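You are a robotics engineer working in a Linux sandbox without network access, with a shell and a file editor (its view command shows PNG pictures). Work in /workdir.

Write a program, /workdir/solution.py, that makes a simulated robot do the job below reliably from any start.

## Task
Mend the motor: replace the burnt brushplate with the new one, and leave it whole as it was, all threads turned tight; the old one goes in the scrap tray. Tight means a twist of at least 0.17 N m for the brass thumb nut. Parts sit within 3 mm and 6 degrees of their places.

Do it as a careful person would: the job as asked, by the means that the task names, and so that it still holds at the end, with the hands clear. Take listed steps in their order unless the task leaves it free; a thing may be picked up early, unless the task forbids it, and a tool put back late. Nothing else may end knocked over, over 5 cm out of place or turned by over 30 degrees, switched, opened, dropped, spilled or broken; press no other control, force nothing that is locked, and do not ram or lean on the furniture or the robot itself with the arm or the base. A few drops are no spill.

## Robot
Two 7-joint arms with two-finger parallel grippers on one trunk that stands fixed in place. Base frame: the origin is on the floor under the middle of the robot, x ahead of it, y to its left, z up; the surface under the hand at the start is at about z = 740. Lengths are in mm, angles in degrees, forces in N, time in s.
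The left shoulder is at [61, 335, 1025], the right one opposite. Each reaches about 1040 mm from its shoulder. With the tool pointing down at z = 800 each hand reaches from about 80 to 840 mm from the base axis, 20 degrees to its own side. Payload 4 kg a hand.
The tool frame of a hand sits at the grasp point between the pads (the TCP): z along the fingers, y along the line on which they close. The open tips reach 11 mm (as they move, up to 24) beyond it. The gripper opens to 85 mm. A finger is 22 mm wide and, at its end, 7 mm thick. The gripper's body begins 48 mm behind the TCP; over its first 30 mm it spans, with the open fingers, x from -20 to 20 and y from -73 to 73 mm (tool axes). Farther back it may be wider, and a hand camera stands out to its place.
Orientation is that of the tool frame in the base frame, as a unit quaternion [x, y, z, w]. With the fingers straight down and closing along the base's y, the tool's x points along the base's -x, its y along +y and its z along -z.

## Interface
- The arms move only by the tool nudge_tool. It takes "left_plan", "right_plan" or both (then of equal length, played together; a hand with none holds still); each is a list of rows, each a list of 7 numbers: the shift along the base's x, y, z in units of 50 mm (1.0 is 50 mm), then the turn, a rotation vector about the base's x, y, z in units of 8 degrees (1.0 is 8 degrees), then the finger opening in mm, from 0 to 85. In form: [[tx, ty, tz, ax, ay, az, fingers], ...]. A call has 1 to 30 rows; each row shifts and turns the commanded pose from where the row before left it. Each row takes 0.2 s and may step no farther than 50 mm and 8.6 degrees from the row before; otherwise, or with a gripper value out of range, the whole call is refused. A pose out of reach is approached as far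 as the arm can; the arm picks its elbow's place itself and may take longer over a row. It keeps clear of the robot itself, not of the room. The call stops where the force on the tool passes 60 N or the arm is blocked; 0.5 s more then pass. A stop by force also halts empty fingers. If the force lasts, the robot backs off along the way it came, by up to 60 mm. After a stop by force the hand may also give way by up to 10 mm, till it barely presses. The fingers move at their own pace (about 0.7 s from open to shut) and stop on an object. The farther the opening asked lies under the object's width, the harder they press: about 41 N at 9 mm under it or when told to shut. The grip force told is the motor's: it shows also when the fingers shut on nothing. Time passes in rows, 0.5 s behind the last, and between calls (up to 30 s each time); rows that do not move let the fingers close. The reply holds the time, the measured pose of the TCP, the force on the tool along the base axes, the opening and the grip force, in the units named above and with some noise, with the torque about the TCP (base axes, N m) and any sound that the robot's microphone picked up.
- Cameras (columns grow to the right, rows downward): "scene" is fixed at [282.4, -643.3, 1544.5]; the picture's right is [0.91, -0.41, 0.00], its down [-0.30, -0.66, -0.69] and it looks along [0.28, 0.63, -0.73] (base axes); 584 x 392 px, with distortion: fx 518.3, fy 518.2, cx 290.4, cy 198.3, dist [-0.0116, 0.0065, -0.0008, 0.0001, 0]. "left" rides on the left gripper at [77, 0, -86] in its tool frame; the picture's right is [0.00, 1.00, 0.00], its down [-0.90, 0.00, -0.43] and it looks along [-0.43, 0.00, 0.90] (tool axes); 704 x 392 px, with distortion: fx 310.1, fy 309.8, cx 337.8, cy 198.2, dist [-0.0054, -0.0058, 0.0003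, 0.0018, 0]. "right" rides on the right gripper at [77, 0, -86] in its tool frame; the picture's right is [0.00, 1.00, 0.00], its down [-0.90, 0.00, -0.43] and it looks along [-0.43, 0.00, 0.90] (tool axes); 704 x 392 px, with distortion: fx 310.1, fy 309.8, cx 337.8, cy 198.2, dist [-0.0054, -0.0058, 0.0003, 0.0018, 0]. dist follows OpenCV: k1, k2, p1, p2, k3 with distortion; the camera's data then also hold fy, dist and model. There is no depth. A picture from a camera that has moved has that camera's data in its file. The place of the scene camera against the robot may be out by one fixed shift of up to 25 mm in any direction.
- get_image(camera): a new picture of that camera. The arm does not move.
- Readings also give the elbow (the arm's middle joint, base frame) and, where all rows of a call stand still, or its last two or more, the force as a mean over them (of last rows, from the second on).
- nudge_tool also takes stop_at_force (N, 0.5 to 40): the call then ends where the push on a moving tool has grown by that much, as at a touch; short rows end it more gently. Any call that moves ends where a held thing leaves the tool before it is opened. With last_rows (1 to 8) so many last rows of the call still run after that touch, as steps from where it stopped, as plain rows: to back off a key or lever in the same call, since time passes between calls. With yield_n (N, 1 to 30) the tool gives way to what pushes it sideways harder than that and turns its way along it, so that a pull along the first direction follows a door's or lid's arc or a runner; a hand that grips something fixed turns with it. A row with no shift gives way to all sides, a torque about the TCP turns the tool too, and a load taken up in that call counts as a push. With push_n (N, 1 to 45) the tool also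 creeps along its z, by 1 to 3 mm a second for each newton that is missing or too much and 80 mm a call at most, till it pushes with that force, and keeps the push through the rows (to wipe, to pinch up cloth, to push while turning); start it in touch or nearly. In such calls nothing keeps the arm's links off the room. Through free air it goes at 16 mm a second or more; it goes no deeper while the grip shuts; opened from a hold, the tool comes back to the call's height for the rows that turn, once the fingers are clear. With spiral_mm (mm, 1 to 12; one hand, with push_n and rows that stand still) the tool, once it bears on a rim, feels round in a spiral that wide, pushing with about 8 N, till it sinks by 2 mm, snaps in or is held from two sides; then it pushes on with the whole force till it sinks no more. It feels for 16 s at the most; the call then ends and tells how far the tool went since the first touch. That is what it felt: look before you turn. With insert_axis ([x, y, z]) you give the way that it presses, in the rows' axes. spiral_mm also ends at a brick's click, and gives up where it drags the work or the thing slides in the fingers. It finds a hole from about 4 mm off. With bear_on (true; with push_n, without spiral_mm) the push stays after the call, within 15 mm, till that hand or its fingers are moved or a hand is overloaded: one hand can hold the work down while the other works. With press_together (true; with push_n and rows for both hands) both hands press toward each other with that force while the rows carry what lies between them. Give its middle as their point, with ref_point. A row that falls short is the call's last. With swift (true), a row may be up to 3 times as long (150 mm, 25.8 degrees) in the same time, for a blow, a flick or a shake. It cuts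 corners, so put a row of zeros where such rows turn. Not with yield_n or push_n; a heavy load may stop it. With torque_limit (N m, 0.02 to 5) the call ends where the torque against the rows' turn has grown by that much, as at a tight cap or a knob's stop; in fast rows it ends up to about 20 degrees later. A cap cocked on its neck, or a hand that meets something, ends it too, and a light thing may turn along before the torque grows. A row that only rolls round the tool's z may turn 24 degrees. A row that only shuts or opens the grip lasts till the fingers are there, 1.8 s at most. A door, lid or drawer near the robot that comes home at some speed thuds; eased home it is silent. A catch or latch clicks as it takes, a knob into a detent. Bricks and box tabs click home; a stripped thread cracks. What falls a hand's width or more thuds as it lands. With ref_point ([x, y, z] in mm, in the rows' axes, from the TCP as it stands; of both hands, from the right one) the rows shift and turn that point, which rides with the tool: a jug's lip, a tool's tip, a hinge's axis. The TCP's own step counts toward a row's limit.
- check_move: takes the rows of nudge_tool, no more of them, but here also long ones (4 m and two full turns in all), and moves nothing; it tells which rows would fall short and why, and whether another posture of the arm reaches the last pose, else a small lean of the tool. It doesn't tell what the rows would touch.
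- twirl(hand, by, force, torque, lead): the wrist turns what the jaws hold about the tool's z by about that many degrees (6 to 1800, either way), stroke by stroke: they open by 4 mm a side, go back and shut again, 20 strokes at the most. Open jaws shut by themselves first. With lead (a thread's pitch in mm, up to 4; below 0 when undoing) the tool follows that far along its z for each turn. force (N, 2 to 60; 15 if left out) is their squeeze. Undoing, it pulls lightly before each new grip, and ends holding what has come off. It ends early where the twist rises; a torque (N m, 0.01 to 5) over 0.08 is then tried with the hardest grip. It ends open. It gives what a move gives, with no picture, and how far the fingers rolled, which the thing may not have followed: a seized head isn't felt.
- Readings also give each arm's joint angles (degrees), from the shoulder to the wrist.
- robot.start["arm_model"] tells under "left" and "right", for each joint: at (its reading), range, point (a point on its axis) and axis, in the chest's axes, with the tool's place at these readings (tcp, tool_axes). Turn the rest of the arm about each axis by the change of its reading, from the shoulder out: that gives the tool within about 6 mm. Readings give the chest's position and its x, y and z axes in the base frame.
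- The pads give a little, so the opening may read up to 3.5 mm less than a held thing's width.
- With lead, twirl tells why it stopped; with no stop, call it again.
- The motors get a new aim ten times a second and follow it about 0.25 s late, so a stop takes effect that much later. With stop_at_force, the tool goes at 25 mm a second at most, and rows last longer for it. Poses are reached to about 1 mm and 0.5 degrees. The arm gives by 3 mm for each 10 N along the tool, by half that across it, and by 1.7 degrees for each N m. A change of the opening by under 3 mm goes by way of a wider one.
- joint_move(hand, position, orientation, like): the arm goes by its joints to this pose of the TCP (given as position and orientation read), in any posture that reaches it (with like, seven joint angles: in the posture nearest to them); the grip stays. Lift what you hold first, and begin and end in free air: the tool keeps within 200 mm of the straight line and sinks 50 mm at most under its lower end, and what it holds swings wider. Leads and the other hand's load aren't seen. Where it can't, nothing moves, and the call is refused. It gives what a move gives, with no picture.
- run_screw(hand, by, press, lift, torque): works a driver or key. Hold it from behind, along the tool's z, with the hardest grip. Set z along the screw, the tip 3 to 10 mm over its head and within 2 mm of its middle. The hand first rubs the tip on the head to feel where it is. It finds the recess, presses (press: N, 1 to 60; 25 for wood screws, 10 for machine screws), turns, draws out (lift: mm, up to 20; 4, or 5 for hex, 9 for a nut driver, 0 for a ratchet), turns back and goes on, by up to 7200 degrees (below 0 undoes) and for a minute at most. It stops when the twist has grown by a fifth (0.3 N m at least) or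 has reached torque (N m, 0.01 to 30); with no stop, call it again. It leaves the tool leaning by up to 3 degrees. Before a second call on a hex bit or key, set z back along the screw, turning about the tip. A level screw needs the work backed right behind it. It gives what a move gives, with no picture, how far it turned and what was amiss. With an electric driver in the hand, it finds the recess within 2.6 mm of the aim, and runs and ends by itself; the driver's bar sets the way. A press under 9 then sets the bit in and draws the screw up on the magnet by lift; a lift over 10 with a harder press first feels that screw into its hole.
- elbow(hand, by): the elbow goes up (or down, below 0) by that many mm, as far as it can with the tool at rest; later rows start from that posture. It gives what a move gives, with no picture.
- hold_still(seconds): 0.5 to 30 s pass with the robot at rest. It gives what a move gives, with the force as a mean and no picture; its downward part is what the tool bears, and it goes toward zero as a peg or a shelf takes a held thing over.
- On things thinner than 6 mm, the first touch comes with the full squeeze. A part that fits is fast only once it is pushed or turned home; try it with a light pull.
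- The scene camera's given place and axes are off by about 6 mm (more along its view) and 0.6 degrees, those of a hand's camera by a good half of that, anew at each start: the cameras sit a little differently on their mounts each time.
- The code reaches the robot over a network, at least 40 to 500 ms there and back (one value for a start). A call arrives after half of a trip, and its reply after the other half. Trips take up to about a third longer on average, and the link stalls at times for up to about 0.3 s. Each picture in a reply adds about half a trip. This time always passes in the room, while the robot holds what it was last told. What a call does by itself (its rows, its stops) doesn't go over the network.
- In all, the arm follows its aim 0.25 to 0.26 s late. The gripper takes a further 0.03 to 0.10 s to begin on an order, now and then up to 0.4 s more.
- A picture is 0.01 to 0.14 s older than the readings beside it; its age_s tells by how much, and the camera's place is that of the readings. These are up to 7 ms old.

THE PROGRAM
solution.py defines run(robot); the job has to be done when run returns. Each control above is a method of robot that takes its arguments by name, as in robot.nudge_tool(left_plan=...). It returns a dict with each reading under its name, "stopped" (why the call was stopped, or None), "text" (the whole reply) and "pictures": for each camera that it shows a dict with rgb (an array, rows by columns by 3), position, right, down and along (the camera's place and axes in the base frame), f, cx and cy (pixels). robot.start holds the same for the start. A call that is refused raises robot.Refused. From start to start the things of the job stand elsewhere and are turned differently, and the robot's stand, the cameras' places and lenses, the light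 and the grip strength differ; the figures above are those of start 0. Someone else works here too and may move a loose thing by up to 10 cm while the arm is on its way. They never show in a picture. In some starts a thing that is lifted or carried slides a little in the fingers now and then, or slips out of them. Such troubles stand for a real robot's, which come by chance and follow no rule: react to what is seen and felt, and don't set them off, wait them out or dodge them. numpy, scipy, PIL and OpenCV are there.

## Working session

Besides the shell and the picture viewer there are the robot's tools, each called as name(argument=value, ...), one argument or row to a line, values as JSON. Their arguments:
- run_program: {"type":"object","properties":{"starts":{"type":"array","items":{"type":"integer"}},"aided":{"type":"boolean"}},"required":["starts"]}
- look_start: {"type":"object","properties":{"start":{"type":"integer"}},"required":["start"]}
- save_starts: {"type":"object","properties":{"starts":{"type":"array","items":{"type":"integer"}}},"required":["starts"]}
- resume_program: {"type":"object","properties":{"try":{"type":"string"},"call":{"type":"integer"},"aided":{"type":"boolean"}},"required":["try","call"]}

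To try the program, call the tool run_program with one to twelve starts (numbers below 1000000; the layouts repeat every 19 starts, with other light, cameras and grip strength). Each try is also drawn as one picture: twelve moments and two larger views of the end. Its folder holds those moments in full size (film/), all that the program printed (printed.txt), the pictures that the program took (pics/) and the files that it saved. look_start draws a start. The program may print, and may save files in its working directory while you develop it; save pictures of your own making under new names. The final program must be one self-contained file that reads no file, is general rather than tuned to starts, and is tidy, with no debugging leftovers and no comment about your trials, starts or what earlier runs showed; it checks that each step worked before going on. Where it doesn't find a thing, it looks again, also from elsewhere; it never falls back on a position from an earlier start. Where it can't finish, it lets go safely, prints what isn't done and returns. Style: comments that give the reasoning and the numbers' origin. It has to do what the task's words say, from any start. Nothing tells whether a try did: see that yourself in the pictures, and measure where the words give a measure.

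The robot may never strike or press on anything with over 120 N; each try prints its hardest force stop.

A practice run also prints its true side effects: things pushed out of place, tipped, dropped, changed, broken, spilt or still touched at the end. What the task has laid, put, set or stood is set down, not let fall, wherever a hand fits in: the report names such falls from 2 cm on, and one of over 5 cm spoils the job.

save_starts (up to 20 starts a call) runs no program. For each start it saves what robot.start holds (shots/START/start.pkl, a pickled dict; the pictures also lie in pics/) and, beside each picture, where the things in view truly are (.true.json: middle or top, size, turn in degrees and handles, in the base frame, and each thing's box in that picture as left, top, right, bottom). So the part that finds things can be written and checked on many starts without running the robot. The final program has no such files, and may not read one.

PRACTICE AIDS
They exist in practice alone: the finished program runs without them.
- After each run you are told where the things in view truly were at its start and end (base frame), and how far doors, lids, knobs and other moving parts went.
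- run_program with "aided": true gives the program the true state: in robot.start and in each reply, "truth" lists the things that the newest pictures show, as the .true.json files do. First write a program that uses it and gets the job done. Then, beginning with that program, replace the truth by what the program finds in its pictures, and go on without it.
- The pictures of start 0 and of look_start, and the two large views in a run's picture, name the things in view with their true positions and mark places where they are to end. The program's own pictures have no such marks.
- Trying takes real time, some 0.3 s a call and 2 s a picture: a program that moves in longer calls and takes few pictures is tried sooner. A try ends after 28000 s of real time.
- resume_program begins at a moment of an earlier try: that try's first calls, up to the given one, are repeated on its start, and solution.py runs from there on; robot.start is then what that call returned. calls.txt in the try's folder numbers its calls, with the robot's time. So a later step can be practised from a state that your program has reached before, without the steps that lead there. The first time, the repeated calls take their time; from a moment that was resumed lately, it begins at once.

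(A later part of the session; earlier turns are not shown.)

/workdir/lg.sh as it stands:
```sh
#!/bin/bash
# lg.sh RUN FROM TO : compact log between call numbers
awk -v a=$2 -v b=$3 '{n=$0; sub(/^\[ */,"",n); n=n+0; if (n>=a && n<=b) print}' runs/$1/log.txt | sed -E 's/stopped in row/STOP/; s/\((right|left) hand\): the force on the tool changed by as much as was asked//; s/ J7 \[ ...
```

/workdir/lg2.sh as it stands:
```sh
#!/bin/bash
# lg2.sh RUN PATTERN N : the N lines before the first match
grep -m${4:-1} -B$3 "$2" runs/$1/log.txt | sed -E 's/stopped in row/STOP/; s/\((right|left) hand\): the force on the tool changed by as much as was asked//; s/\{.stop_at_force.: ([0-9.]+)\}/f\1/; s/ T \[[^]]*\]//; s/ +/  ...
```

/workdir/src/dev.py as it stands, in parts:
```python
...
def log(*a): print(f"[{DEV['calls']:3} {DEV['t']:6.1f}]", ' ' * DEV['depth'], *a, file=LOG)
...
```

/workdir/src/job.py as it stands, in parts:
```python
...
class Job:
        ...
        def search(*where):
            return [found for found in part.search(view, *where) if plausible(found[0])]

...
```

```bash
cd /workdir && ./lg2.sh 044_start151 "shut to 0" 75 | cut -c1-200
```

```text
[ 36 90.9] nudge r 16 [584.9 -87.8 877.2] d [-0.2 -0.2 -0.3] [67.2 -0.1 -0.1] F [1.6, -0.6, -0.1] gap 24.5 33.4 J7 [ 73. -49. 78. -106.]
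[ 37 96.8] nudge r 15 [585.1 -87.9 878.6] d [-0. -0.3 -2.5] [19.2 -0.3 0.1] F [-0.1, 0.9, -4.2] gap 24.5 33.1 J7 [ 69. 55. 82. 141.]
[ 38 98.6] nudge r 1 [585.2 -87.9 878.8] d [ 0.1 -0.3 -2.3] [19.1 -0.3 0.1] F [-0.7, 0.0, -0.3] gap 38.1 0.1 J7 [ 69. 55. 82. 141.]
[ 39 105.2] nudge r 16 [585.6 -86.3 877.8] d [0.5 1.3 0.3] [66.9 -0.1 0.1] F [0.1, -0.2, -0.9] gap 25.0 32.8 J7 [ 72. -48. 78. -107.]
[ 40 111.0] nudge r 15 [586.4 -87.3 879.3] d [ 1.3 0.3 -2.4] [19.5 0.2 -0. ] F [2.6, 0.0, -7.4] gap 25.0 33.5 J7 [ 70. 59. 84. 139.]
[ 41 112.7] nudge r 1 [586.5 -87.2 879.6] d [ 1.4 0.4 -2.1] [19.6 0.2 -0. ] F [0.0, 0.5, 0.2] gap 38.3 0.1 J7 [ 70. 59. 84. 139.]
[ 42 119.3] nudge r 16 [584.8 -88.6 879.4] d [-0.3 -1. 1.9] [67.2 -0.1 0.2] F [0.5, 0.9, 1.4] gap 24.8 33.3 J7 [ 73. -54. 83. -103.]
[ 43 125.1] nudge r 15 [584.6 -87.9 880.5] d [-0.5 -0.3 -2.8] [19.1 -0.2 0. ] F [-2.6, -0.8, -7.1] gap 24.8 32.8 J7 [ 69. 61. 86. 138.]
[ 44 127.3] nudge r 1 [584.8 -88. 880.8] d [-0.3 -0.4 -2.5] [19.2 -0.2 0. ] F [-0.3, 0.2, -0.3] gap 37.7 0.0 J7 [ 69. 61. 86. 138.]
[ 45 134.2] nudge r 16 [585.4 -87.5 877.1] d [ 0.3 0.1 -0.4] [66.9 0.1 0.1] F [-1.1, 0.6, -0.4] gap 24.9 32.6 J7 [ 73. -47. 77. -107.]
[ 46 140.1] nudge r 15 [585.5 -87.7 878. ] d [ 0.4 -0.1 -3. ] [19.1 -0.3 0.1] F [0.0, 0.5, -8.2] gap 24.3 32.8 J7 [ 69. 61. 86. 138.]
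[ 47 141.8] nudge r 1 [585.6 -87.7 878.3] d [ 0.5 -0.1 -2.7] [19. -0.2 0. ] F [-0.3, 0.1, 0.7] gap 38.3 0.1 J7 [ 69. 61. 85. 138.]
[ 48 148.4] nudge r 16 [584.8 -88.3 879.5] d [-0.3 -0.7 1.2] [66.7 -0.2 0.5] F [-1.5, 0.4, 0.0] gap 24.8 32.6 J7 [ 72. -47. 78. -107.]
[ 49 154.4] nudge r 15 [586.6 -87.7 885.3] d [ 1.5 -0.1 1.9] [18.9 -0.1 0.1] F [1.5, -0.5, 2.7] gap 24.8 32.6 J7 [ 69. 59. 85. 139.]
[ 50 155.7] nudge r 2 f4.0 [585.2 -88.8 885.6] d [ 0.1 -1.2 -0.8] [18.9 -0.4 0.2] F [-0.7, -0.7, -0.7] gap 24.8 32.7 J7 [ 69. 59. 85. 139.]
[ 50 155.7] > lift right nut
[ 51 156.9] nudge r 1 f20.0 [585.3 -87.4 887.9] d [ 0.1 0.7 -0.9] [18.9 -0.4 0.2] F [0.5, 0.8, -0.6] gap 24.8 32.9 J7 [ 68. 58. 85. 139.]
[ 52 158.4] nudge r 2 [584.6 -87.9 910.6] d [-0.6 -0.1 0.5] [18.9 -0.3 0.2] F [-0.1, -0.6, 0.8] gap 3.9 1.5 J7 [ 67. 57. 87. 140.]
[ 52 158.4] TROUBLE the right nut has slipped out of the fingers
[ 52 158.4] > free_hand
[ 53 159.5] nudge r 3 [584.5 -88. 910.1] d [-0.7 -0.2 -0. ] [18.9 -0.4 0.2] F [0.2, 0.7, 0.2] gap 0.0 23.6 J7 [ 67. 57. 87. 140.] STOP 1 (right hand): the held thing left the tool
[ 54 161.0] nudge r 1 [584.5 -88. 910.1] d [0. 0. 0.] [18.9 -0.4 0.2] F [0.1, 0.6, -0.4] gap 30.0 0.1 J7 [ 67. 57. 87. 140.]
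[ 54 161.0] > find_missing
[ 54 161.0] > hunt right nut
[ 55 162.8] nudge r 4 [558.4 -87.7 977.4] d [-1.6 -0. 2.3] [-0.1 0.1 0. ] F [-0.3, 0.0, -0.5] gap 85.0 0.1 J7 [ 66. 50. 90. 122.]
[ 56 162.8] picture lookouts
[ 56 162.8] < hunt right nut: est [583.9 -88. 846.1] -47.9 0.0 truth []
[ 56 162.8] > remove right nut
[ 56 162.8] > take right nut
[ 57 170.3] nudge r 3 [583.4 -85.6 921.1] d [-0.5 2.4 -1. ] [12.1 -0.2 0.1] F [0.1, -0.1, -0.4] gap 85.0 0.0 J7 [ 66. 56. 88. 134.]
[ 57 170.3] > confirm right nut
[ 58 170.3] picture confirm
[ 58 170.3] < confirm right nut: est [580.8 -88.7 850.6] -47.9 0.0 truth []
[ 58 170.3] > grip right nut
[ 59 176.9] nudge r 2 [581.1 -87.7 921.2] d [ 0.3 1. -0.6] [12. -0.1 0. ] F [-1.1, 0.7, 0.3] gap 37.6 0.0 J7 [ 67. 55. 87. 134.]
[ 60 178.6] nudge r 4 f6.0 [581.9 -91.3 904.8] d [ 1.1 -2.6 -0.1] [12. -0.2 0. ] F [0.3, -0.5, 0.1] gap 37.6 0.0 J7 [ 68. 56. 85. 133.]
[ 61 179.9] nudge r 2 [581.3 -88.5 905.1] d [0.5 0.2 0.2] [12. -0.1 0. ] F [-0.4, 0.0, 0.3] gap 37.6 0.0 J7 [ 68. 56. 85. 133.]
[ 62 181.4] nudge r 2 [581.3 -88.5 905.1] d [0.5 0.2 0.2] [12. -0.1 0. ] F [-0.5, 0.3, 0.1] gap 37.6 0.1 J7 [ 68. 56. 85. 133.]
[ 63 183.3] nudge r 5 f6.0 [580.8 -89.8 885.6] d [ 0. -1.1 -1. ] [12. -0.1 0. ] F [-0.2, -0.7, 0.1] gap 37.6 0.0 J7 [ 70. 57. 83. 132.]
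[ 64 184.9] nudge r 1 [580.5 -88.8 886. ] d [-0.3 0.4 -0.1] [12.1 -0.1 0.1] F [-0.1, 2.7, -0.8] gap 24.4 32.7 J7 [ 70. 57. 83. 132.]
[ 65 186.2] nudge r 2 [580.5 -88.9 886.1] d [-0.3 0.3 -0. ] [12. -0.1 0.2] F [0.6, 2.2, -0.2] gap 24.4 32.8 J7 [ 70. 57. 83. 132.]
[ 65 186.2] > lift right nut
[ 66 187.3] nudge r 1 f20.0 [580.6 -88.8 886.1] d [-0.2 0.4 -0.5] [12.1 -0.2 0.1] F [-1.5, 1.1, 0.5] gap 24.4 32.8 J7 [ 70. 57. 83. 132.]
[ 67 188.7] nudge r 2 [580.2 -88.3 910.4] d [-0.5 0.8 0.3] [12. -0.1 0.1] F [0.5, 0.6, -0.3] gap 24.4 32.9 J7 [ 68. 56. 86. 133.]
[ 67 188.7] > set_down right nut
[ 68 190.6] nudge r 4 [ 471.7 -140.9 911.6] d [-3.3 -1.3 1.5] [-3.1 0.5 0.2] F [0.1, -0.3, 0.4] gap 0.0 26.6 J7 [ 96. 51. 74. 108.] heard: thud STOP 4 (right hand): the held thing left the tool
[ 68 190.6] TROUBLE right arm STOP 4 (right hand): the held thing left the tool
[ 68 190.6] > free_hand
[ 69 192.2] nudge r 3 [ 471.9 -140.7 911.5] d [ 0.2 0.2 -0.1] [-3.1 0.5 0.2] F [0.4, -0.1, -0.1] gap 0.0 26.6 J7 [ 96. 51. 75. 108.]
[ 70 193.8] nudge r 1 [ 471.9 -140.7 911.5] d [ 0.2 0.2 -0.1] [-3.1 0.5 0.2] F [0.0, -1.0, -0.2] gap 30.0 0.1 J7 [ 96. 51. 75. 108.]
[ 70 193.8] > find_missing
[ 70 193.8] > hunt right nut
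[ 71 195.5] nudge r 3 [ 445.9 -138.6 975.3] d [-1.7 2. 0.2] [0.1 0.2 0.1] F [-0.1, 0.7, -0.6] gap 85.1 0.1 J7 [ 94. 45. 81. 112.]
[ 72 195.5] picture lookouts
[ 72 195.5] < hunt right nut: est [ 455.5 -208.8 766.1] -0.1 180.0 truth []
[ 72 195.5] > remove right nut
[ 72 195.5] > take right nut
[ 73 198.8] nudge r 4 [ 458.1 -206.2 909.6] d [ 2.6 2.6 -0.5] [-0. 0.2 0.1] F [0.1, -0.5, -0.1] gap 85.1 0.0 J7 [103. 51. 73. 114.]
[ 74 200.6] nudge r 4 [ 454.7 -208.5 843.6] d [-0.8 0.3 1.5] [0. 0.2 0. ] F [0.4, -0.1, 0.4] gap 85.1 0.1 J7 [108. 58. 66. 110.]
[ 74 200.6] > confirm right nut
[ 75 200.6] picture confirm
[ 75 200.6] < confirm right nut: est [ 454.9 -208.9 766.1] -0.0 180.0 truth []
[ 75 200.6] > take_aslant right nut
[ 75 200.6] > lean_over
[ 76 203.5] nudge r 4 [ 455.2 -208.5 909.8] d [-0.1 0.3 -0.3] [-0. 0.3 0.1] F [0.4, -0.7, 0.5] gap 85.1 0.1 J7 [103. 51. 73. 115.]
[ 77 204.9] nudge r 2 [ 447.1 -209.7 910.3] d [ 0.5 -0.8 0.2] [0. 0.3 0. ] F [-0.2, -0.7, 0.2] gap 85.1 0.0 J7 [105. 50. 72. 114.]
[ 79 207.2] nudge r 4 [ 447.1 -209.9 863.7] d [ 0.5 -1. 0.6] [ 0.4 20. -0.1] F [-0.2, 0.0, 0.1] gap 85.1 0.1 J7 [127. 77. 47. 85.]
[ 79 207.2] < lean_over ('right', (array([ 446.6, -208.9, 768.2]), (np.float64(-0.025772584606841065), 20)), True)
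[ 80 208.6] nudge r 2 [ 440.3 -209.4 864.5] d [-0.1 -0.5 1.3] [ 0.3 20. -0.2] F [0.0, -0.8, 0.3] gap 38.2 0.2 J7 [128. 77. 47. 85.]
[ 81 212.8] nudge r 16 f6.0 [ 441. -207.9 784.2] d [ 0.6 1. -1.2] [ 0.3 19.9 -0.2] F [0.7, -0.1, -0.2] gap 38.2 0.1 J7 [132. 99. 47. 64.]
[ 82 214.2] nudge r 2 [ 440.7 -209. 786. ] d [ 0.3 -0.1 0.6] [ 0.1 20. -0.1] F [1.4, -0.2, 0.6] gap 38.2 0.1 J7 [132. 99. 47. 65.]
[ 83 215.6] nudge r 2 [ 440.7 -209. 785.9] d [ 0.3 -0.1 0.4] [ 0.1 20. -0.1] F [-1.0, 0.3, 0.2] gap 38.2 0.0 J7 [132. 99. 47. 65.]
[ 84 217.5] nudge r 5 f6.0 [ 446.3 -209. 769.2] d [-0.3 -0.1 1. ] [ 0.1 19.9 -0.1] F [-0.2, 0.8, -0.6] gap 38.2 0.0 J7 [132. 102. 48. 63.]
[ 85 219.1] nudge r 1 [ 446.5 -209.2 769.6] d [ 0. -0.3 0.9] [ 0.3 20. -0.2] F [0.2, -0.5, 0.2] gap 0.1 24.5 J7 [132. 102. 48. 63.]
[ 86 220.3] nudge r 2 [ 446.4 -209.2 769.5] d [-0.1 -0.3 0.8] [ 0.1 19.9 -0.1] F [0.9, -0.4, -0.4] gap 0.1 25.9 J7 [132. 102. 48. 63.]
[ 86 220.3] TROUBLE the fingers shut to 0 mm on the right nut
```

```bash
cd /workdir && ./lg2.sh 044_start162 "does not reach" 32 | cut -c1-220
```

```text
[135 387.3] < lean_over ('left', (array([411.8, 127.6, 774.3]), (np.float64(74.84261318175494), np.float64(29.861818280604012))), True)
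[136 388.9] nudge l 3 [411.8 125.4 802.9] d [ 0. -2.2 -1.4] [74.9 29.9 0.2] F [-0.1, -0.4, -0.3] gap 26.0 39.1 J7 [102. 9. 51. 54.]
[137 391.2] nudge l 6 f4.0 [412.4 126.7 779.5] d [ 0.6 -0.9 -0.8] [74.9 29.9 0.2] F [0.1, 0.2, -0.8] gap 26.0 38.8 J7 [102. 8. 48. 54.]
[138 395.5] nudge l 22 f2.5 [411.5 127. 767.6] d [-0.3 -0.6 9.3] [74.9 29.9 0.2] F [-0.4, 0.7, 1.5] gap 26.0 39.3 J7 [102. 8. 47. 54.] STOP 16 
[138 395.5] > release left nut
[139 397.0] nudge l 1 [411.5 127. 767.6] d [-0.3 -0.3 -0. ] [74.9 29.9 0.2] F [0.1, 0.5, 0.1] gap 37.7 0.0 J7 [102. 8. 47. 54.]
[140 398.3] nudge l 1 [411.5 127. 767.6] d [-0.3 -0.3 -0. ] [74.9 29.9 0.2] F [-0.9, -0.2, -0.6] gap 37.7 0.2 J7 [102. 8. 47. 54.]
[141 400.1] nudge l 4 [408.8 119. 783. ] d [-0.6 0.6 -0.5] [74.9 29.9 0.2] F [0.6, 0.1, -0.1] gap 37.7 0.1 J7 [102. 8. 49. 54.]
[142 402.3] nudge l 6 [409.3 116.7 909.5] d [-0.1 -1.8 -0.4] [74.7 0.2 0. ] F [-0.8, 0.2, -0.2] gap 37.7 0.0 J7 [106. -7. 52. 81.]
[143 405.3] nudge l 9 [412.6 134.8 909.1] d [-0.9 0.2 -0.8] [14.9 0.1 0.1] F [-0.2, 0.0, -0.2] gap 85.3 0.1 J7 [107. -0. 51. 137.]
[144 407.1] nudge l 4 [413.9 135.9 820.9] d [ 0.4 1.3 -2.2] [14.9 0.1 0.2] F [-0.6, -1.1, -0.2] gap 85.3 0.1 J7 [113. 0. 36. 136.]
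[144 407.1] > confirm left nut
[145 407.1] picture confirm
[145 407.1] < confirm left nut: est [426.1 131.6 752.1] 163.7 90.0 truth []
[146 409.7] nudge l 2 [426. 131.8 827.8] d [-0.1 0.2 -0.3] [13.6 0.1 0.2] F [0.5, -0.6, 0.0] gap 85.3 0.1 J7 [110. 1. 39. 137.]
[146 409.7] > confirm left nut
[147 409.7] picture confirm
[147 409.7] < confirm left nut: est [426.2 132. 752.1] 164.5 90.0 truth []
[147 409.7] > take_aslant left nut
[147 409.7] > lean_over
[148 412.9] nudge l 4 [425.5 130.5 911.9] d [-0.6 -1.1 2. ] [13.6 0.1 0.1] F [-0.1, -0.9, -0.7] gap 85.3 0.0 J7 [104. 0. 53. 138.]
[149 415.0] nudge l 5 [397.2 139.4 910.7] d [-0.4 -0.5 0.8] [-15.6 0.2 0.1] F [0.4, -0.1, 0.5] gap 85.3 0.1 J7 [109. 4. 50. 162.]
[151 418.3] nudge l 5 [396.9 140. 862.1] d [-0.7 0.1 -0.8] [-15.5 29.8 0.1] F [0.0, 0.5, 0.6] gap 85.3 0.2 J7 [142. 34. -9. 126.]
[151 418.3] < lean_over ('left', (array([397.6, 139.9, 768. ]), (np.float64(-15.544777007698787), 30)), True)
[152 419.7] nudge l 2 [387.8 141.5 862.3] d [-1. -0.9 -0.5] [-15.5 30.1 0.3] F [-0.9, 0.0, 0.5] gap 38.3 0.1 J7 [144. 33. -10. 127.]
[153 422.9] nudge l 16 f6.0 [389.1 142.7 824.8] d [ 0.3 0.3 40.9] [-15.9 29.4 1. ] F [-0.5, -0.1, 0.1] gap 38.3 0.0 J7 [145. -18. -18. 175.] left hand out of reach, approached as far as the arm can: row 9 (row 9: joint 4
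[154 424.3] nudge l 3 [390.1 144.3 814.3] d [ 1.3 1.9 30.4] [-15.5 28.9 1.3] F [0.1, -0.2, -0.6] gap 38.3 0.1 J7 [145. -18. -19. 174.] left hand out of reach, approached as far as the arm can: row 2 (row 2: joint 4, 7 at
[155 425.7] nudge l 2 [390. 144.1 814.5] d [ 1.2 1.7 30.6] [-15.6 28.9 1.3] F [0.3, 0.5, 0.2] gap 38.3 0.1 J7 [145. -18. -19. 174.]
[156 426.9] nudge l 3 [391.5 143.7 808.7] d [ 2.7 1.3 24.8] [-15.6 29. 1.4] F [1.2, -0.6, -0.5] gap 38.3 0.1 J7 [145. -19. -21. 176.] left hand out of reach, approached as far as the arm can: row 1 (row 1: joint 4, 7 at 
[157 428.4] nudge l 2 [391.5 143.8 808.9] d [ 2.7 1.4 25. ] [-15.6 28.9 1.3] F [0.4, 0.5, 0.3] gap 38.3 0.0 J7 [145. -19. -21. 176.]
[158 429.6] nudge l 3 [390.6 145.3 803. ] d [ 1.8 2.9 19.1] [-15.6 29. 1.4] F [-0.2, 0.2, -0.2] gap 38.3 0.1 J7 [145. -18. -23. 175.] left hand out of reach, approached as far as the arm can: row 1 (row 1: joint 4, 7 at 
[159 431.1] nudge l 2 [390.8 145. 803.4] d [ 2. 2.6 19.5] [-15.6 28.9 1.3] F [-0.2, 1.2, 0.4] gap 38.3 0.1 J7 [145. -18. -23. 175.]
[159 431.1] TROUBLE left arm does not reach [389. 142. 784.]
```

```bash
cd /workdir && ./lg.sh 044_start151 86 135 | grep -v "nudge" | cut -c1-200 | head -50
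```

```text
[ 86 220.3] TROUBLE the fingers shut to 0 mm on the right nut
[ 86 220.3] > free_hand
[ 89 225.8] > find_missing
[ 89 225.8] > remove right nut
[ 89 225.8] > take right nut
[ 91 229.5] > confirm right nut
[ 92 229.5] picture confirm
[ 95 235.0] picture confirm
[ 97 238.7] picture confirm
[ 97 238.7] TROUBLE the right nut is not seen where it should be
[ 97 238.7] > free_hand
[ 98 240.9] > find_missing
[ 98 240.9] > hunt right nut
[100 246.2] picture lookouts
[100 246.2] < hunt right nut: est [ 429.8 -300.3 766.1] -0.0 180.0 truth []
[100 246.2] > remove right nut
[100 246.2] > take right nut
[102 251.4] > confirm right nut
[103 251.4] picture confirm
[103 251.4] < confirm right nut: est [ 428.9 -300.5 766.1] -0.1 180.0 truth []
[103 251.4] > take_aslant right nut
[103 251.4] > lean_over
[107 258.3] < lean_over ('right', (array([ 421.1, -297.6, 768.2]), (np.float64(-20.06753574227679), 20)), True)
[114 271.1] > lift right nut
[115 273.6] > stand_up right nut
[115 273.6] > lean_over
[118 279.6] < lean_over ('right', (array([ 478.6, -159.8, 774.2]), (np.float64(-79.78549227607688), np.float64(-55.0))), True)
[121 287.4] > release right nut
[127 298.9] > confirm right nut
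[128 298.9] picture confirm
[128 298.9] < confirm right nut: est [ 482.4 -169. 746.7] 96.2 70.5 truth []
[131 305.2] > confirm right nut
[132 305.2] picture confirm
[132 305.2] < confirm right nut: est [ 482.2 -169.4 746.7] 96.0 70.5 truth []
[132 305.2] > take_aslant right nut
[132 305.2] > lean_over
```

run_program(
  starts=[163,164,165,166,167,168,169,170,171,172,173,174],
)

```text
start 163: the program ran to its end; ended at 860 s after 400 calls; force stops 0; side effects: none; picture: runs/045_start163/film.png
truly, at the start (base frame, mm): new brushplate middle [509.0, 250.0, 747.0], turned 97.0 degrees; motor end cover middle [535.0, 0.0, 831.0], turned -90.0 degrees; brass thumb nut middle [535.0, 38.0, 850.0], turned -90.0 degrees; brass thumb nut middle [535.0, -38.0, 850.0], turned -90.0 degrees; scrap tray top [617.0, -192.0, 744.0], turned -83.0 degrees; scrap tray middle [617.0, -192.0, 752.0], turned -83.0 degrees
truly, at the end (base frame, mm): new brushplate middle [535.0, -1.0, 822.0], turned -90.0 degrees; motor end cover middle [535.0, 1.0, 831.0], turned -90.0 degrees; brass thumb nut middle [535.0, 38.0, 850.0], turned -79.0 degrees; brass thumb nut middle [535.0, -38.0, 850.0], turned -85.0 degrees; burnt brushplate middle [620.0, -193.0, 751.0], turned -45.0 degrees; scrap tray top [617.0, -192.0, 744.0], turned -83.0 degrees; white loom lead middle [523.0, -476.0, 744.0]; blue loom lead middle [564.0, -554.0, 744.0]; red loom lead middle [570.0, -512.0, 744.0]
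calls 400 pictures 41 time 859.5

start 164: the program ran to its end; ended at 777 s after 358 calls; force stops 0; side effects: none; picture: runs/045_start164/film.png
truly, at the start (base frame, mm): new brushplate middle [541.0, 183.0, 747.0], turned -58.0 degrees; motor end cover middle [585.0, -50.0, 831.0], turned -90.0 degrees; brass thumb nut middle [585.0, -12.0, 850.0], turned -90.0 degrees; brass thumb nut middle [585.0, -88.0, 850.0], turned -90.0 degrees; scrap tray top [499.0, -209.0, 744.0], turned -98.0 degrees; scrap tray middle [499.0, -209.0, 752.0], turned -98.0 degrees
truly, at the end (base frame, mm): new brushplate middle [585.0, -49.0, 822.0], turned -91.0 degrees; motor end cover middle [585.0, -49.0, 831.0], turned -91.0 degrees; brass thumb nut middle [585.0, -12.0, 850.0], turned -88.0 degrees; brass thumb nut middle [585.0, -88.0, 850.0], turned -97.0 degrees; burnt brushplate middle [500.0, -212.0, 751.0], turned -45.0 degrees; scrap tray top [499.0, -209.0, 744.0], turned -98.0 degrees; white loom lead middle [573.0, -526.0, 744.0]
calls 358 pictures 34 time 777.0

start 165: the program ran to its end; ended at 894 s after 375 calls; force stops 0; side effects: none; picture: runs/045_start165/film.png
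truly, at the start (base frame, mm): new brushplate middle [425.0, 51.0, 747.0], turned -16.0 degrees; motor end cover middle [585.0, 0.0, 831.0], turned -90.0 degrees; brass thumb nut middle [585.0, 38.0, 850.0], turned -90.0 degrees; brass thumb nut middle [585.0, -38.0, 850.0], turned -90.0 degrees; scrap tray top [635.0, -210.0, 744.0], turned -67.0 degrees; scrap tray middle [635.0, -210.0, 752.0], turned -67.0 degrees
truly, at the end (base frame, mm): new brushplate middle [585.0, -1.0, 822.0], turned -90.0 degrees; motor end cover middle [585.0, 1.0, 831.0], turned -90.0 degrees; brass thumb nut middle [585.0, 38.0, 850.0], turned -122.0 degrees; brass thumb nut middle [585.0, -38.0, 850.0], turned -87.0 degrees; burnt brushplate middle [637.0, -211.0, 751.0], turned -45.0 degrees; scrap tray top [635.0, -210.0, 744.0], turned -67.0 degrees; white loom lead middle [574.0, -476.0, 744.0]
take off the left nut: right arm stopped in row 1 (right hand): the held thing left the tool
calls 375 pictures 37 time 893.9

start 166: the program ran to its end; ended at 843 s after 366 calls; force stops 0; side effects: none; picture: runs/045_start166/film.png
truly, at the start (base frame, mm): new brushplate middle [441.0, 114.0, 747.0], turned 163.0 degrees; motor end cover middle [535.0, -50.0, 831.0], turned -90.0 degrees; brass thumb nut middle [535.0, -12.0, 850.0], turned -90.0 degrees; brass thumb nut middle [535.0, -88.0, 850.0], turned -90.0 degrees; scrap tray top [608.0, -300.0, 744.0], turned -86.0 degrees; scrap tray middle [608.0, -300.0, 752.0], turned -86.0 degrees; motor leaflet middle [757.0, 49.0, 873.0], turned -89.0 degrees; white loom lead middle [524.0, -526.0, 744.0]; white loom plug middle [669.0, -460.0, 748.0], turned -90.0 degrees; red loom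 lead middle [570.0, -561.0, 744.0]; blue loom lead middle [565.0, -604.0, 744.0]; red loom plug middle [668.0, -617.0, 748.0], turned -180.0 degrees
truly, at the end (base frame, mm): new brushplate middle [534.0, -50.0, 822.0], turned -90.0 degrees; motor end cover middle [535.0, -50.0, 831.0], turned -90.0 degrees; brass thumb nut middle [535.0, -12.0, 850.0], turned -87.0 degrees; brass thumb nut middle [535.0, -88.0, 850.0], turned -90.0 degrees; burnt brushplate middle [612.0, -302.0, 751.0], turned -61.0 degrees; scrap tray top [608.0, -300.0, 744.0], turned -86.0 degrees; white loom lead middle [524.0, -526.0, 744.0]; red loom lead middle [570.0, -561.0, 744.0]; blue loom lead middle [565.0, -604.0, 744.0]
calls 366 pictures 34 time 842.7

start 167: the program ran to its end; ended at 927 s after 359 calls; force stops 0; side effects: none; picture: runs/045_start167/film.png
truly, at the start (base frame, mm): new brushplate middle [425.0, 198.0, 747.0], turned 116.0 degrees; motor end cover middle [535.0, 50.0, 831.0], turned -90.0 degrees; brass thumb nut middle [535.0, 88.0, 850.0], turned -90.0 degrees; brass thumb nut middle [535.0, 12.0, 850.0], turned -90.0 degrees; scrap tray top [683.0, -179.0, 744.0], turned -84.0 degrees; motor leaflet middle [745.0, 138.0, 873.0], turned -94.0 degrees; scrap tray middle [683.0, -179.0, 752.0], turned -84.0 degrees
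truly, at the end (base frame, mm): new brushplate middle [535.0, 51.0, 822.0], turned -91.0 degrees; motor end cover middle [535.0, 51.0, 831.0], turned -91.0 degrees; brass thumb nut middle [535.0, 88.0, 850.0], turned -80.0 degrees; brass thumb nut middle [535.0, 12.0, 850.0], turned -88.0 degrees; burnt brushplate middle [686.0, -180.0, 751.0], turned -45.0 degrees; scrap tray top [683.0, -179.0, 744.0], turned -84.0 degrees; white loom lead middle [524.0, -426.0, 744.0]; blue loom lead middle [565.0, -504.0, 744.0]; red loom lead middle [570.0, -461.0, 744.0]; blue loom plug middle [604.0, -582.0, 748.0], turned -180.0 degrees
calls 359 pictures 34 time 927.1

start 168: the program ran to its end; ended at 805 s after 355 calls; force stops 0; side effects: none; picture: runs/045_start168/film.png
truly, at the start (base frame, mm): new brushplate middle [541.0, 167.0, 747.0], turned -116.0 degrees; motor end cover middle [685.0, -50.0, 831.0], turned -90.0 degrees; brass thumb nut middle [685.0, -12.0, 850.0], turned -90.0 degrees; brass thumb nut middle [685.0, -88.0, 850.0], turned -90.0 degrees; scrap tray top [658.0, -313.0, 744.0], turned -107.0 degrees; scrap tray middle [658.0, -313.0, 752.0], turned -107.0 degrees; white loom lead middle [674.0, -526.0, 744.0]
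truly, at the end (base frame, mm): new brushplate middle [685.0, -49.0, 822.0], turned -91.0 degrees; motor end cover middle [685.0, -50.0, 831.0], turned -91.0 degrees; brass thumb nut middle [685.0, -12.0, 850.0], turned -92.0 degrees; brass thumb nut middle [685.0, -88.0, 850.0], turned -96.0 degrees; burnt brushplate middle [660.0, -315.0, 751.0], turned -60.0 degrees; scrap tray top [658.0, -313.0, 744.0], turned -107.0 degrees
calls 355 pictures 34 time 804.8

start 169: the program ran to its end; ended at 977 s after 399 calls; force stops 0; side effects: none; picture: runs/045_start169/film.png
truly, at the start (base frame, mm): new brushplate middle [658.0, 203.0, 747.0], turned -120.0 degrees; motor end cover middle [585.0, 0.0, 831.0], turned -90.0 degrees; brass thumb nut middle [585.0, 38.0, 850.0], turned -90.0 degrees; brass thumb nut middle [585.0, -38.0, 850.0], turned -90.0 degrees; scrap tray top [551.0, -255.0, 744.0], turned -55.0 degrees; scrap tray middle [551.0, -255.0, 752.0], turned -55.0 degrees
truly, at the end (base frame, mm): motor end cover middle [586.0, 1.0, 831.0], turned -90.0 degrees; brass thumb nut middle [585.0, 38.0, 850.0], turned -114.0 degrees; brass thumb nut middle [585.0, -38.0, 850.0], turned -92.0 degrees; burnt brushplate middle [552.0, -258.0, 751.0], turned -135.0 degrees; scrap tray top [551.0, -255.0, 744.0], turned -55.0 degrees; white loom lead middle [574.0, -476.0, 744.0]
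calls 399 pictures 41 time 977.0

start 170: the program ran to its end; ended at 771 s after 354 calls; force stops 0; side effects: none; picture: runs/045_start170/film.png
truly, at the start (base frame, mm): new brushplate middle [563.0, 96.0, 747.0], turned 73.0 degrees; motor end cover middle [585.0, -50.0, 831.0], turned -90.0 degrees; brass thumb nut middle [585.0, -12.0, 850.0], turned -90.0 degrees; brass thumb nut middle [585.0, -88.0, 850.0], turned -90.0 degrees; scrap tray top [620.0, -313.0, 744.0], turned -91.0 degrees; scrap tray middle [620.0, -313.0, 752.0], turned -91.0 degrees
truly, at the end (base frame, mm): new brushplate middle [585.0, -51.0, 822.0], turned -90.0 degrees; motor end cover middle [586.0, -50.0, 831.0], turned -90.0 degrees; brass thumb nut middle [585.0, -12.0, 850.0], turned -88.0 degrees; brass thumb nut middle [585.0, -88.0, 850.0], turned -91.0 degrees; burnt brushplate middle [623.0, -315.0, 751.0], turned -60.0 degrees; scrap tray top [620.0, -313.0, 744.0], turned -91.0 degrees; white loom lead middle [574.0, -526.0, 744.0]
calls 354 pictures 34 time 770.5

start 171: the program ran to its end; ended at 781 s after 357 calls; force stops 0; side effects: none; picture: runs/045_start171/film.png
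truly, at the start (base frame, mm): new brushplate middle [519.0, 130.0, 747.0], turned -38.0 degrees; motor end cover middle [635.0, -50.0, 831.0], turned -90.0 degrees; brass thumb nut middle [635.0, -12.0, 850.0], turned -90.0 degrees; brass thumb nut middle [635.0, -88.0, 850.0], turned -90.0 degrees; scrap tray top [656.0, -320.0, 744.0], turned -116.0 degrees; scrap tray middle [656.0, -320.0, 752.0], turned -116.0 degrees; white loom lead middle [624.0, -526.0, 744.0]
truly, at the end (base frame, mm): new brushplate middle [635.0, -49.0, 822.0], turned -91.0 degrees; motor end cover middle [635.0, -49.0, 831.0], turned -91.0 degrees; brass thumb nut middle [635.0, -12.0, 850.0], turned -88.0 degrees; brass thumb nut middle [635.0, -88.0, 850.0], turned -95.0 degrees; burnt brushplate middle [656.0, -323.0, 751.0], turned -60.0 degrees; scrap tray top [656.0, -320.0, 744.0], turned -116.0 degrees
calls 357 pictures 34 time 781.3

start 172: the program ran to its end; ended at 805 s after 361 calls; force stops 0; side effects: none; picture: runs/045_start172/film.png
truly, at the start (base frame, mm): new brushplate middle [534.0, 190.0, 747.0], turned -143.0 degrees; motor end cover middle [585.0, 0.0, 831.0], turned -90.0 degrees; brass thumb nut middle [585.0, 38.0, 850.0], turned -90.0 degrees; brass thumb nut middle [585.0, -38.0, 850.0], turned -90.0 degrees; scrap tray top [563.0, -226.0, 744.0], turned -90.0 degrees; scrap tray middle [563.0, -226.0, 752.0], turned -90.0 degrees; motor leaflet middle [849.0, 9.0, 873.0], turned -90.0 degrees
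truly, at the end (base frame, mm): new brushplate middle [585.0, 0.0, 822.0], turned -91.0 degrees; motor end cover middle [586.0, 0.0, 831.0], turned -90.0 degrees; brass thumb nut middle [585.0, 38.0, 850.0], turned -82.0 degrees; brass thumb nut middle [585.0, -38.0, 850.0], turned -88.0 degrees; burnt brushplate middle [564.0, -227.0, 751.0], turned -45.0 degrees; scrap tray top [563.0, -226.0, 744.0], turned -90.0 degrees; white loom lead middle [573.0, -476.0, 744.0]
calls 361 pictures 35 time 805.0

start 173: the program ran to its end; ended at 885 s after 402 calls; force stops 0; side effects: none; picture: runs/045_start173/film.png
truly, at the start (base frame, mm): new brushplate middle [591.0, 251.0, 747.0], turned 69.0 degrees; motor end cover middle [635.0, 50.0, 831.0], turned -90.0 degrees; brass thumb nut middle [635.0, 88.0, 850.0], turned -90.0 degrees; brass thumb nut middle [635.0, 12.0, 850.0], turned -90.0 degrees; scrap tray top [624.0, -188.0, 744.0], turned -89.0 degrees; scrap tray middle [624.0, -188.0, 752.0], turned -89.0 degrees
truly, at the end (base frame, mm): motor end cover middle [635.0, 50.0, 831.0], turned -90.0 degrees; brass thumb nut middle [635.0, 88.0, 850.0], turned -166.0 degrees; brass thumb nut middle [635.0, 12.0, 850.0], turned -116.0 degrees; burnt brushplate middle [628.0, -189.0, 751.0], turned -135.0 degrees; scrap tray top [624.0, -188.0, 744.0], turned -89.0 degrees
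calls 402 pictures 42 time 885.0

start 174: the program ran to its end; ended at 802 s after 357 calls; force stops 0; side effects: none; picture: runs/045_start174/film.png
truly, at the start (base frame, mm): new brushplate middle [430.0, 82.0, 747.0], turned -2.0 degrees; motor end cover middle [585.0, -50.0, 831.0], turned -90.0 degrees; brass thumb nut middle [585.0, -12.0, 850.0], turned -90.0 degrees; brass thumb nut middle [585.0, -88.0, 850.0], turned -90.0 degrees; scrap tray top [513.0, -309.0, 744.0], turned -74.0 degrees; scrap tray middle [513.0, -309.0, 752.0], turned -74.0 degrees
truly, at the end (base frame, mm): new brushplate middle [585.0, -50.0, 822.0], turned -91.0 degrees; motor end cover middle [585.0, -50.0, 831.0], turned -91.0 degrees; brass thumb nut middle [585.0, -12.0, 850.0], turned -89.0 degrees; brass thumb nut middle [585.0, -88.0, 850.0], turned -94.0 degrees; burnt brushplate middle [515.0, -311.0, 751.0], turned -60.0 degrees; scrap tray top [513.0, -309.0, 744.0], turned -74.0 degrees; white loom lead middle [574.0, -526.0, 744.0]; scrap tray middle [513.0, -309.0, 752.0], turned -74.0 degrees
calls 357 pictures 35 time 801.6
```

```bash
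cd /workdir && grep -o "heard: [a-z, ]*" runs/04[0-5]_start*/log.txt | sort | uniq -c | awk '{$1=$1};1' | cut -c1-120; python3 - <<'EOF'
import glob,re,numpy as np
m=[]
for f in sorted(glob.glob('/workdir/runs/04[0-5]_start*/log.txt')):
    best=(0,'')
    for l in open(f):
        r=re.search(r' F \[([^\]]*)\]',l)
        if r:
            v=np.linalg.norm([float(x) for x in r.group(1).split(',')])
            if v>best[0]: best=(v,l[:150])
    m.append((best[0],f.split('/')[-2],best[1]))
for x in sorted(m)[-6:]: print(round(x[0],1),x[1],re.sub(' +',' ',x[2]))
EOF
df -h /workdir | tail -1; du -sh runs
```

```text
1 runs/040_start124/log.txt:heard: thud stopped in row
1 runs/041_start138/log.txt:heard: thud
1 runs/042_start148/log.txt:heard: thud stopped in row
2 runs/043_start124/log.txt:heard: thud
1 runs/043_start143/log.txt:heard: thud stopped in row
1 runs/044_start151/log.txt:heard: thud stopped in row
2 runs/044_start157/log.txt:heard: thud stopped in row
2 runs/044_start162/log.txt:heard: thud stopped in row
12.7 045_start165 [ 26 48.3] nudge r 15 [584.5 -38.1 877.4] d [-0.4 0.1 -3.3] [23.9 0. -0.4] F [-3.5, 1.8, -12.1] T [0.02, -0.02, 0.02] gap 24.5 32.3 J7 [ 64. 
12.7 041_start128 [ 26 42.3] nudge r 15 [535.4 -87.5 878.2] d [ 0.6 0.2 -2.4] [21.8 0.4 0. ] F [0.4, 2.9, -12.4] T [0.0, -0.01, -0.02] gap 24.2 35.1 J7 [ 81. 
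13.1 044_start152 [ 26 42.7] nudge r 15 [635.2 -87.4 877.8] d [ 0.2 0.4 -2.8] [17.4 0.1 -0.1] F [0.1, 0.6, -13.1] T [-0.03, 0.0, 0.03] gap 24.8 43.8 J7 [ 57. 6
13.8 040_start124 [ 80 221.5] nudge l 15 [535. 138.1 879.1] d [ 0.1 -0.1 -2.7] [-54.7 0.2 -0.2] F [4.6, 0.1, -13.0] T [-0.02, -0.09, -0.03] gap 24.9 34.9 J7 [ 
14.0 045_start163 [ 42 114.2] nudge r 15 [535.1 -37.9 877.7] d [ 0. 0. -3.] [26.2 -0.1 -0.2] F [-4.9, 3.4, -12.7] T [0.05, 0.03, 0.0] gap 24.4 39.6 J7 [ 75. 60. 
14.7 042_start148 [ 32 74.3] nudge r 15 [535. 12.1 877.4] d [ 0.1 -0.2 -2.5] [30.3 -0.1 -0.1] F [-1.6, 3.1, -14.3] T [0.09, 0.09, 0.0] gap 24.7 44.4 J7 [ 68. 6
/dev/vda        252G  8.1G   74G  10% /
6.6G	runs
```

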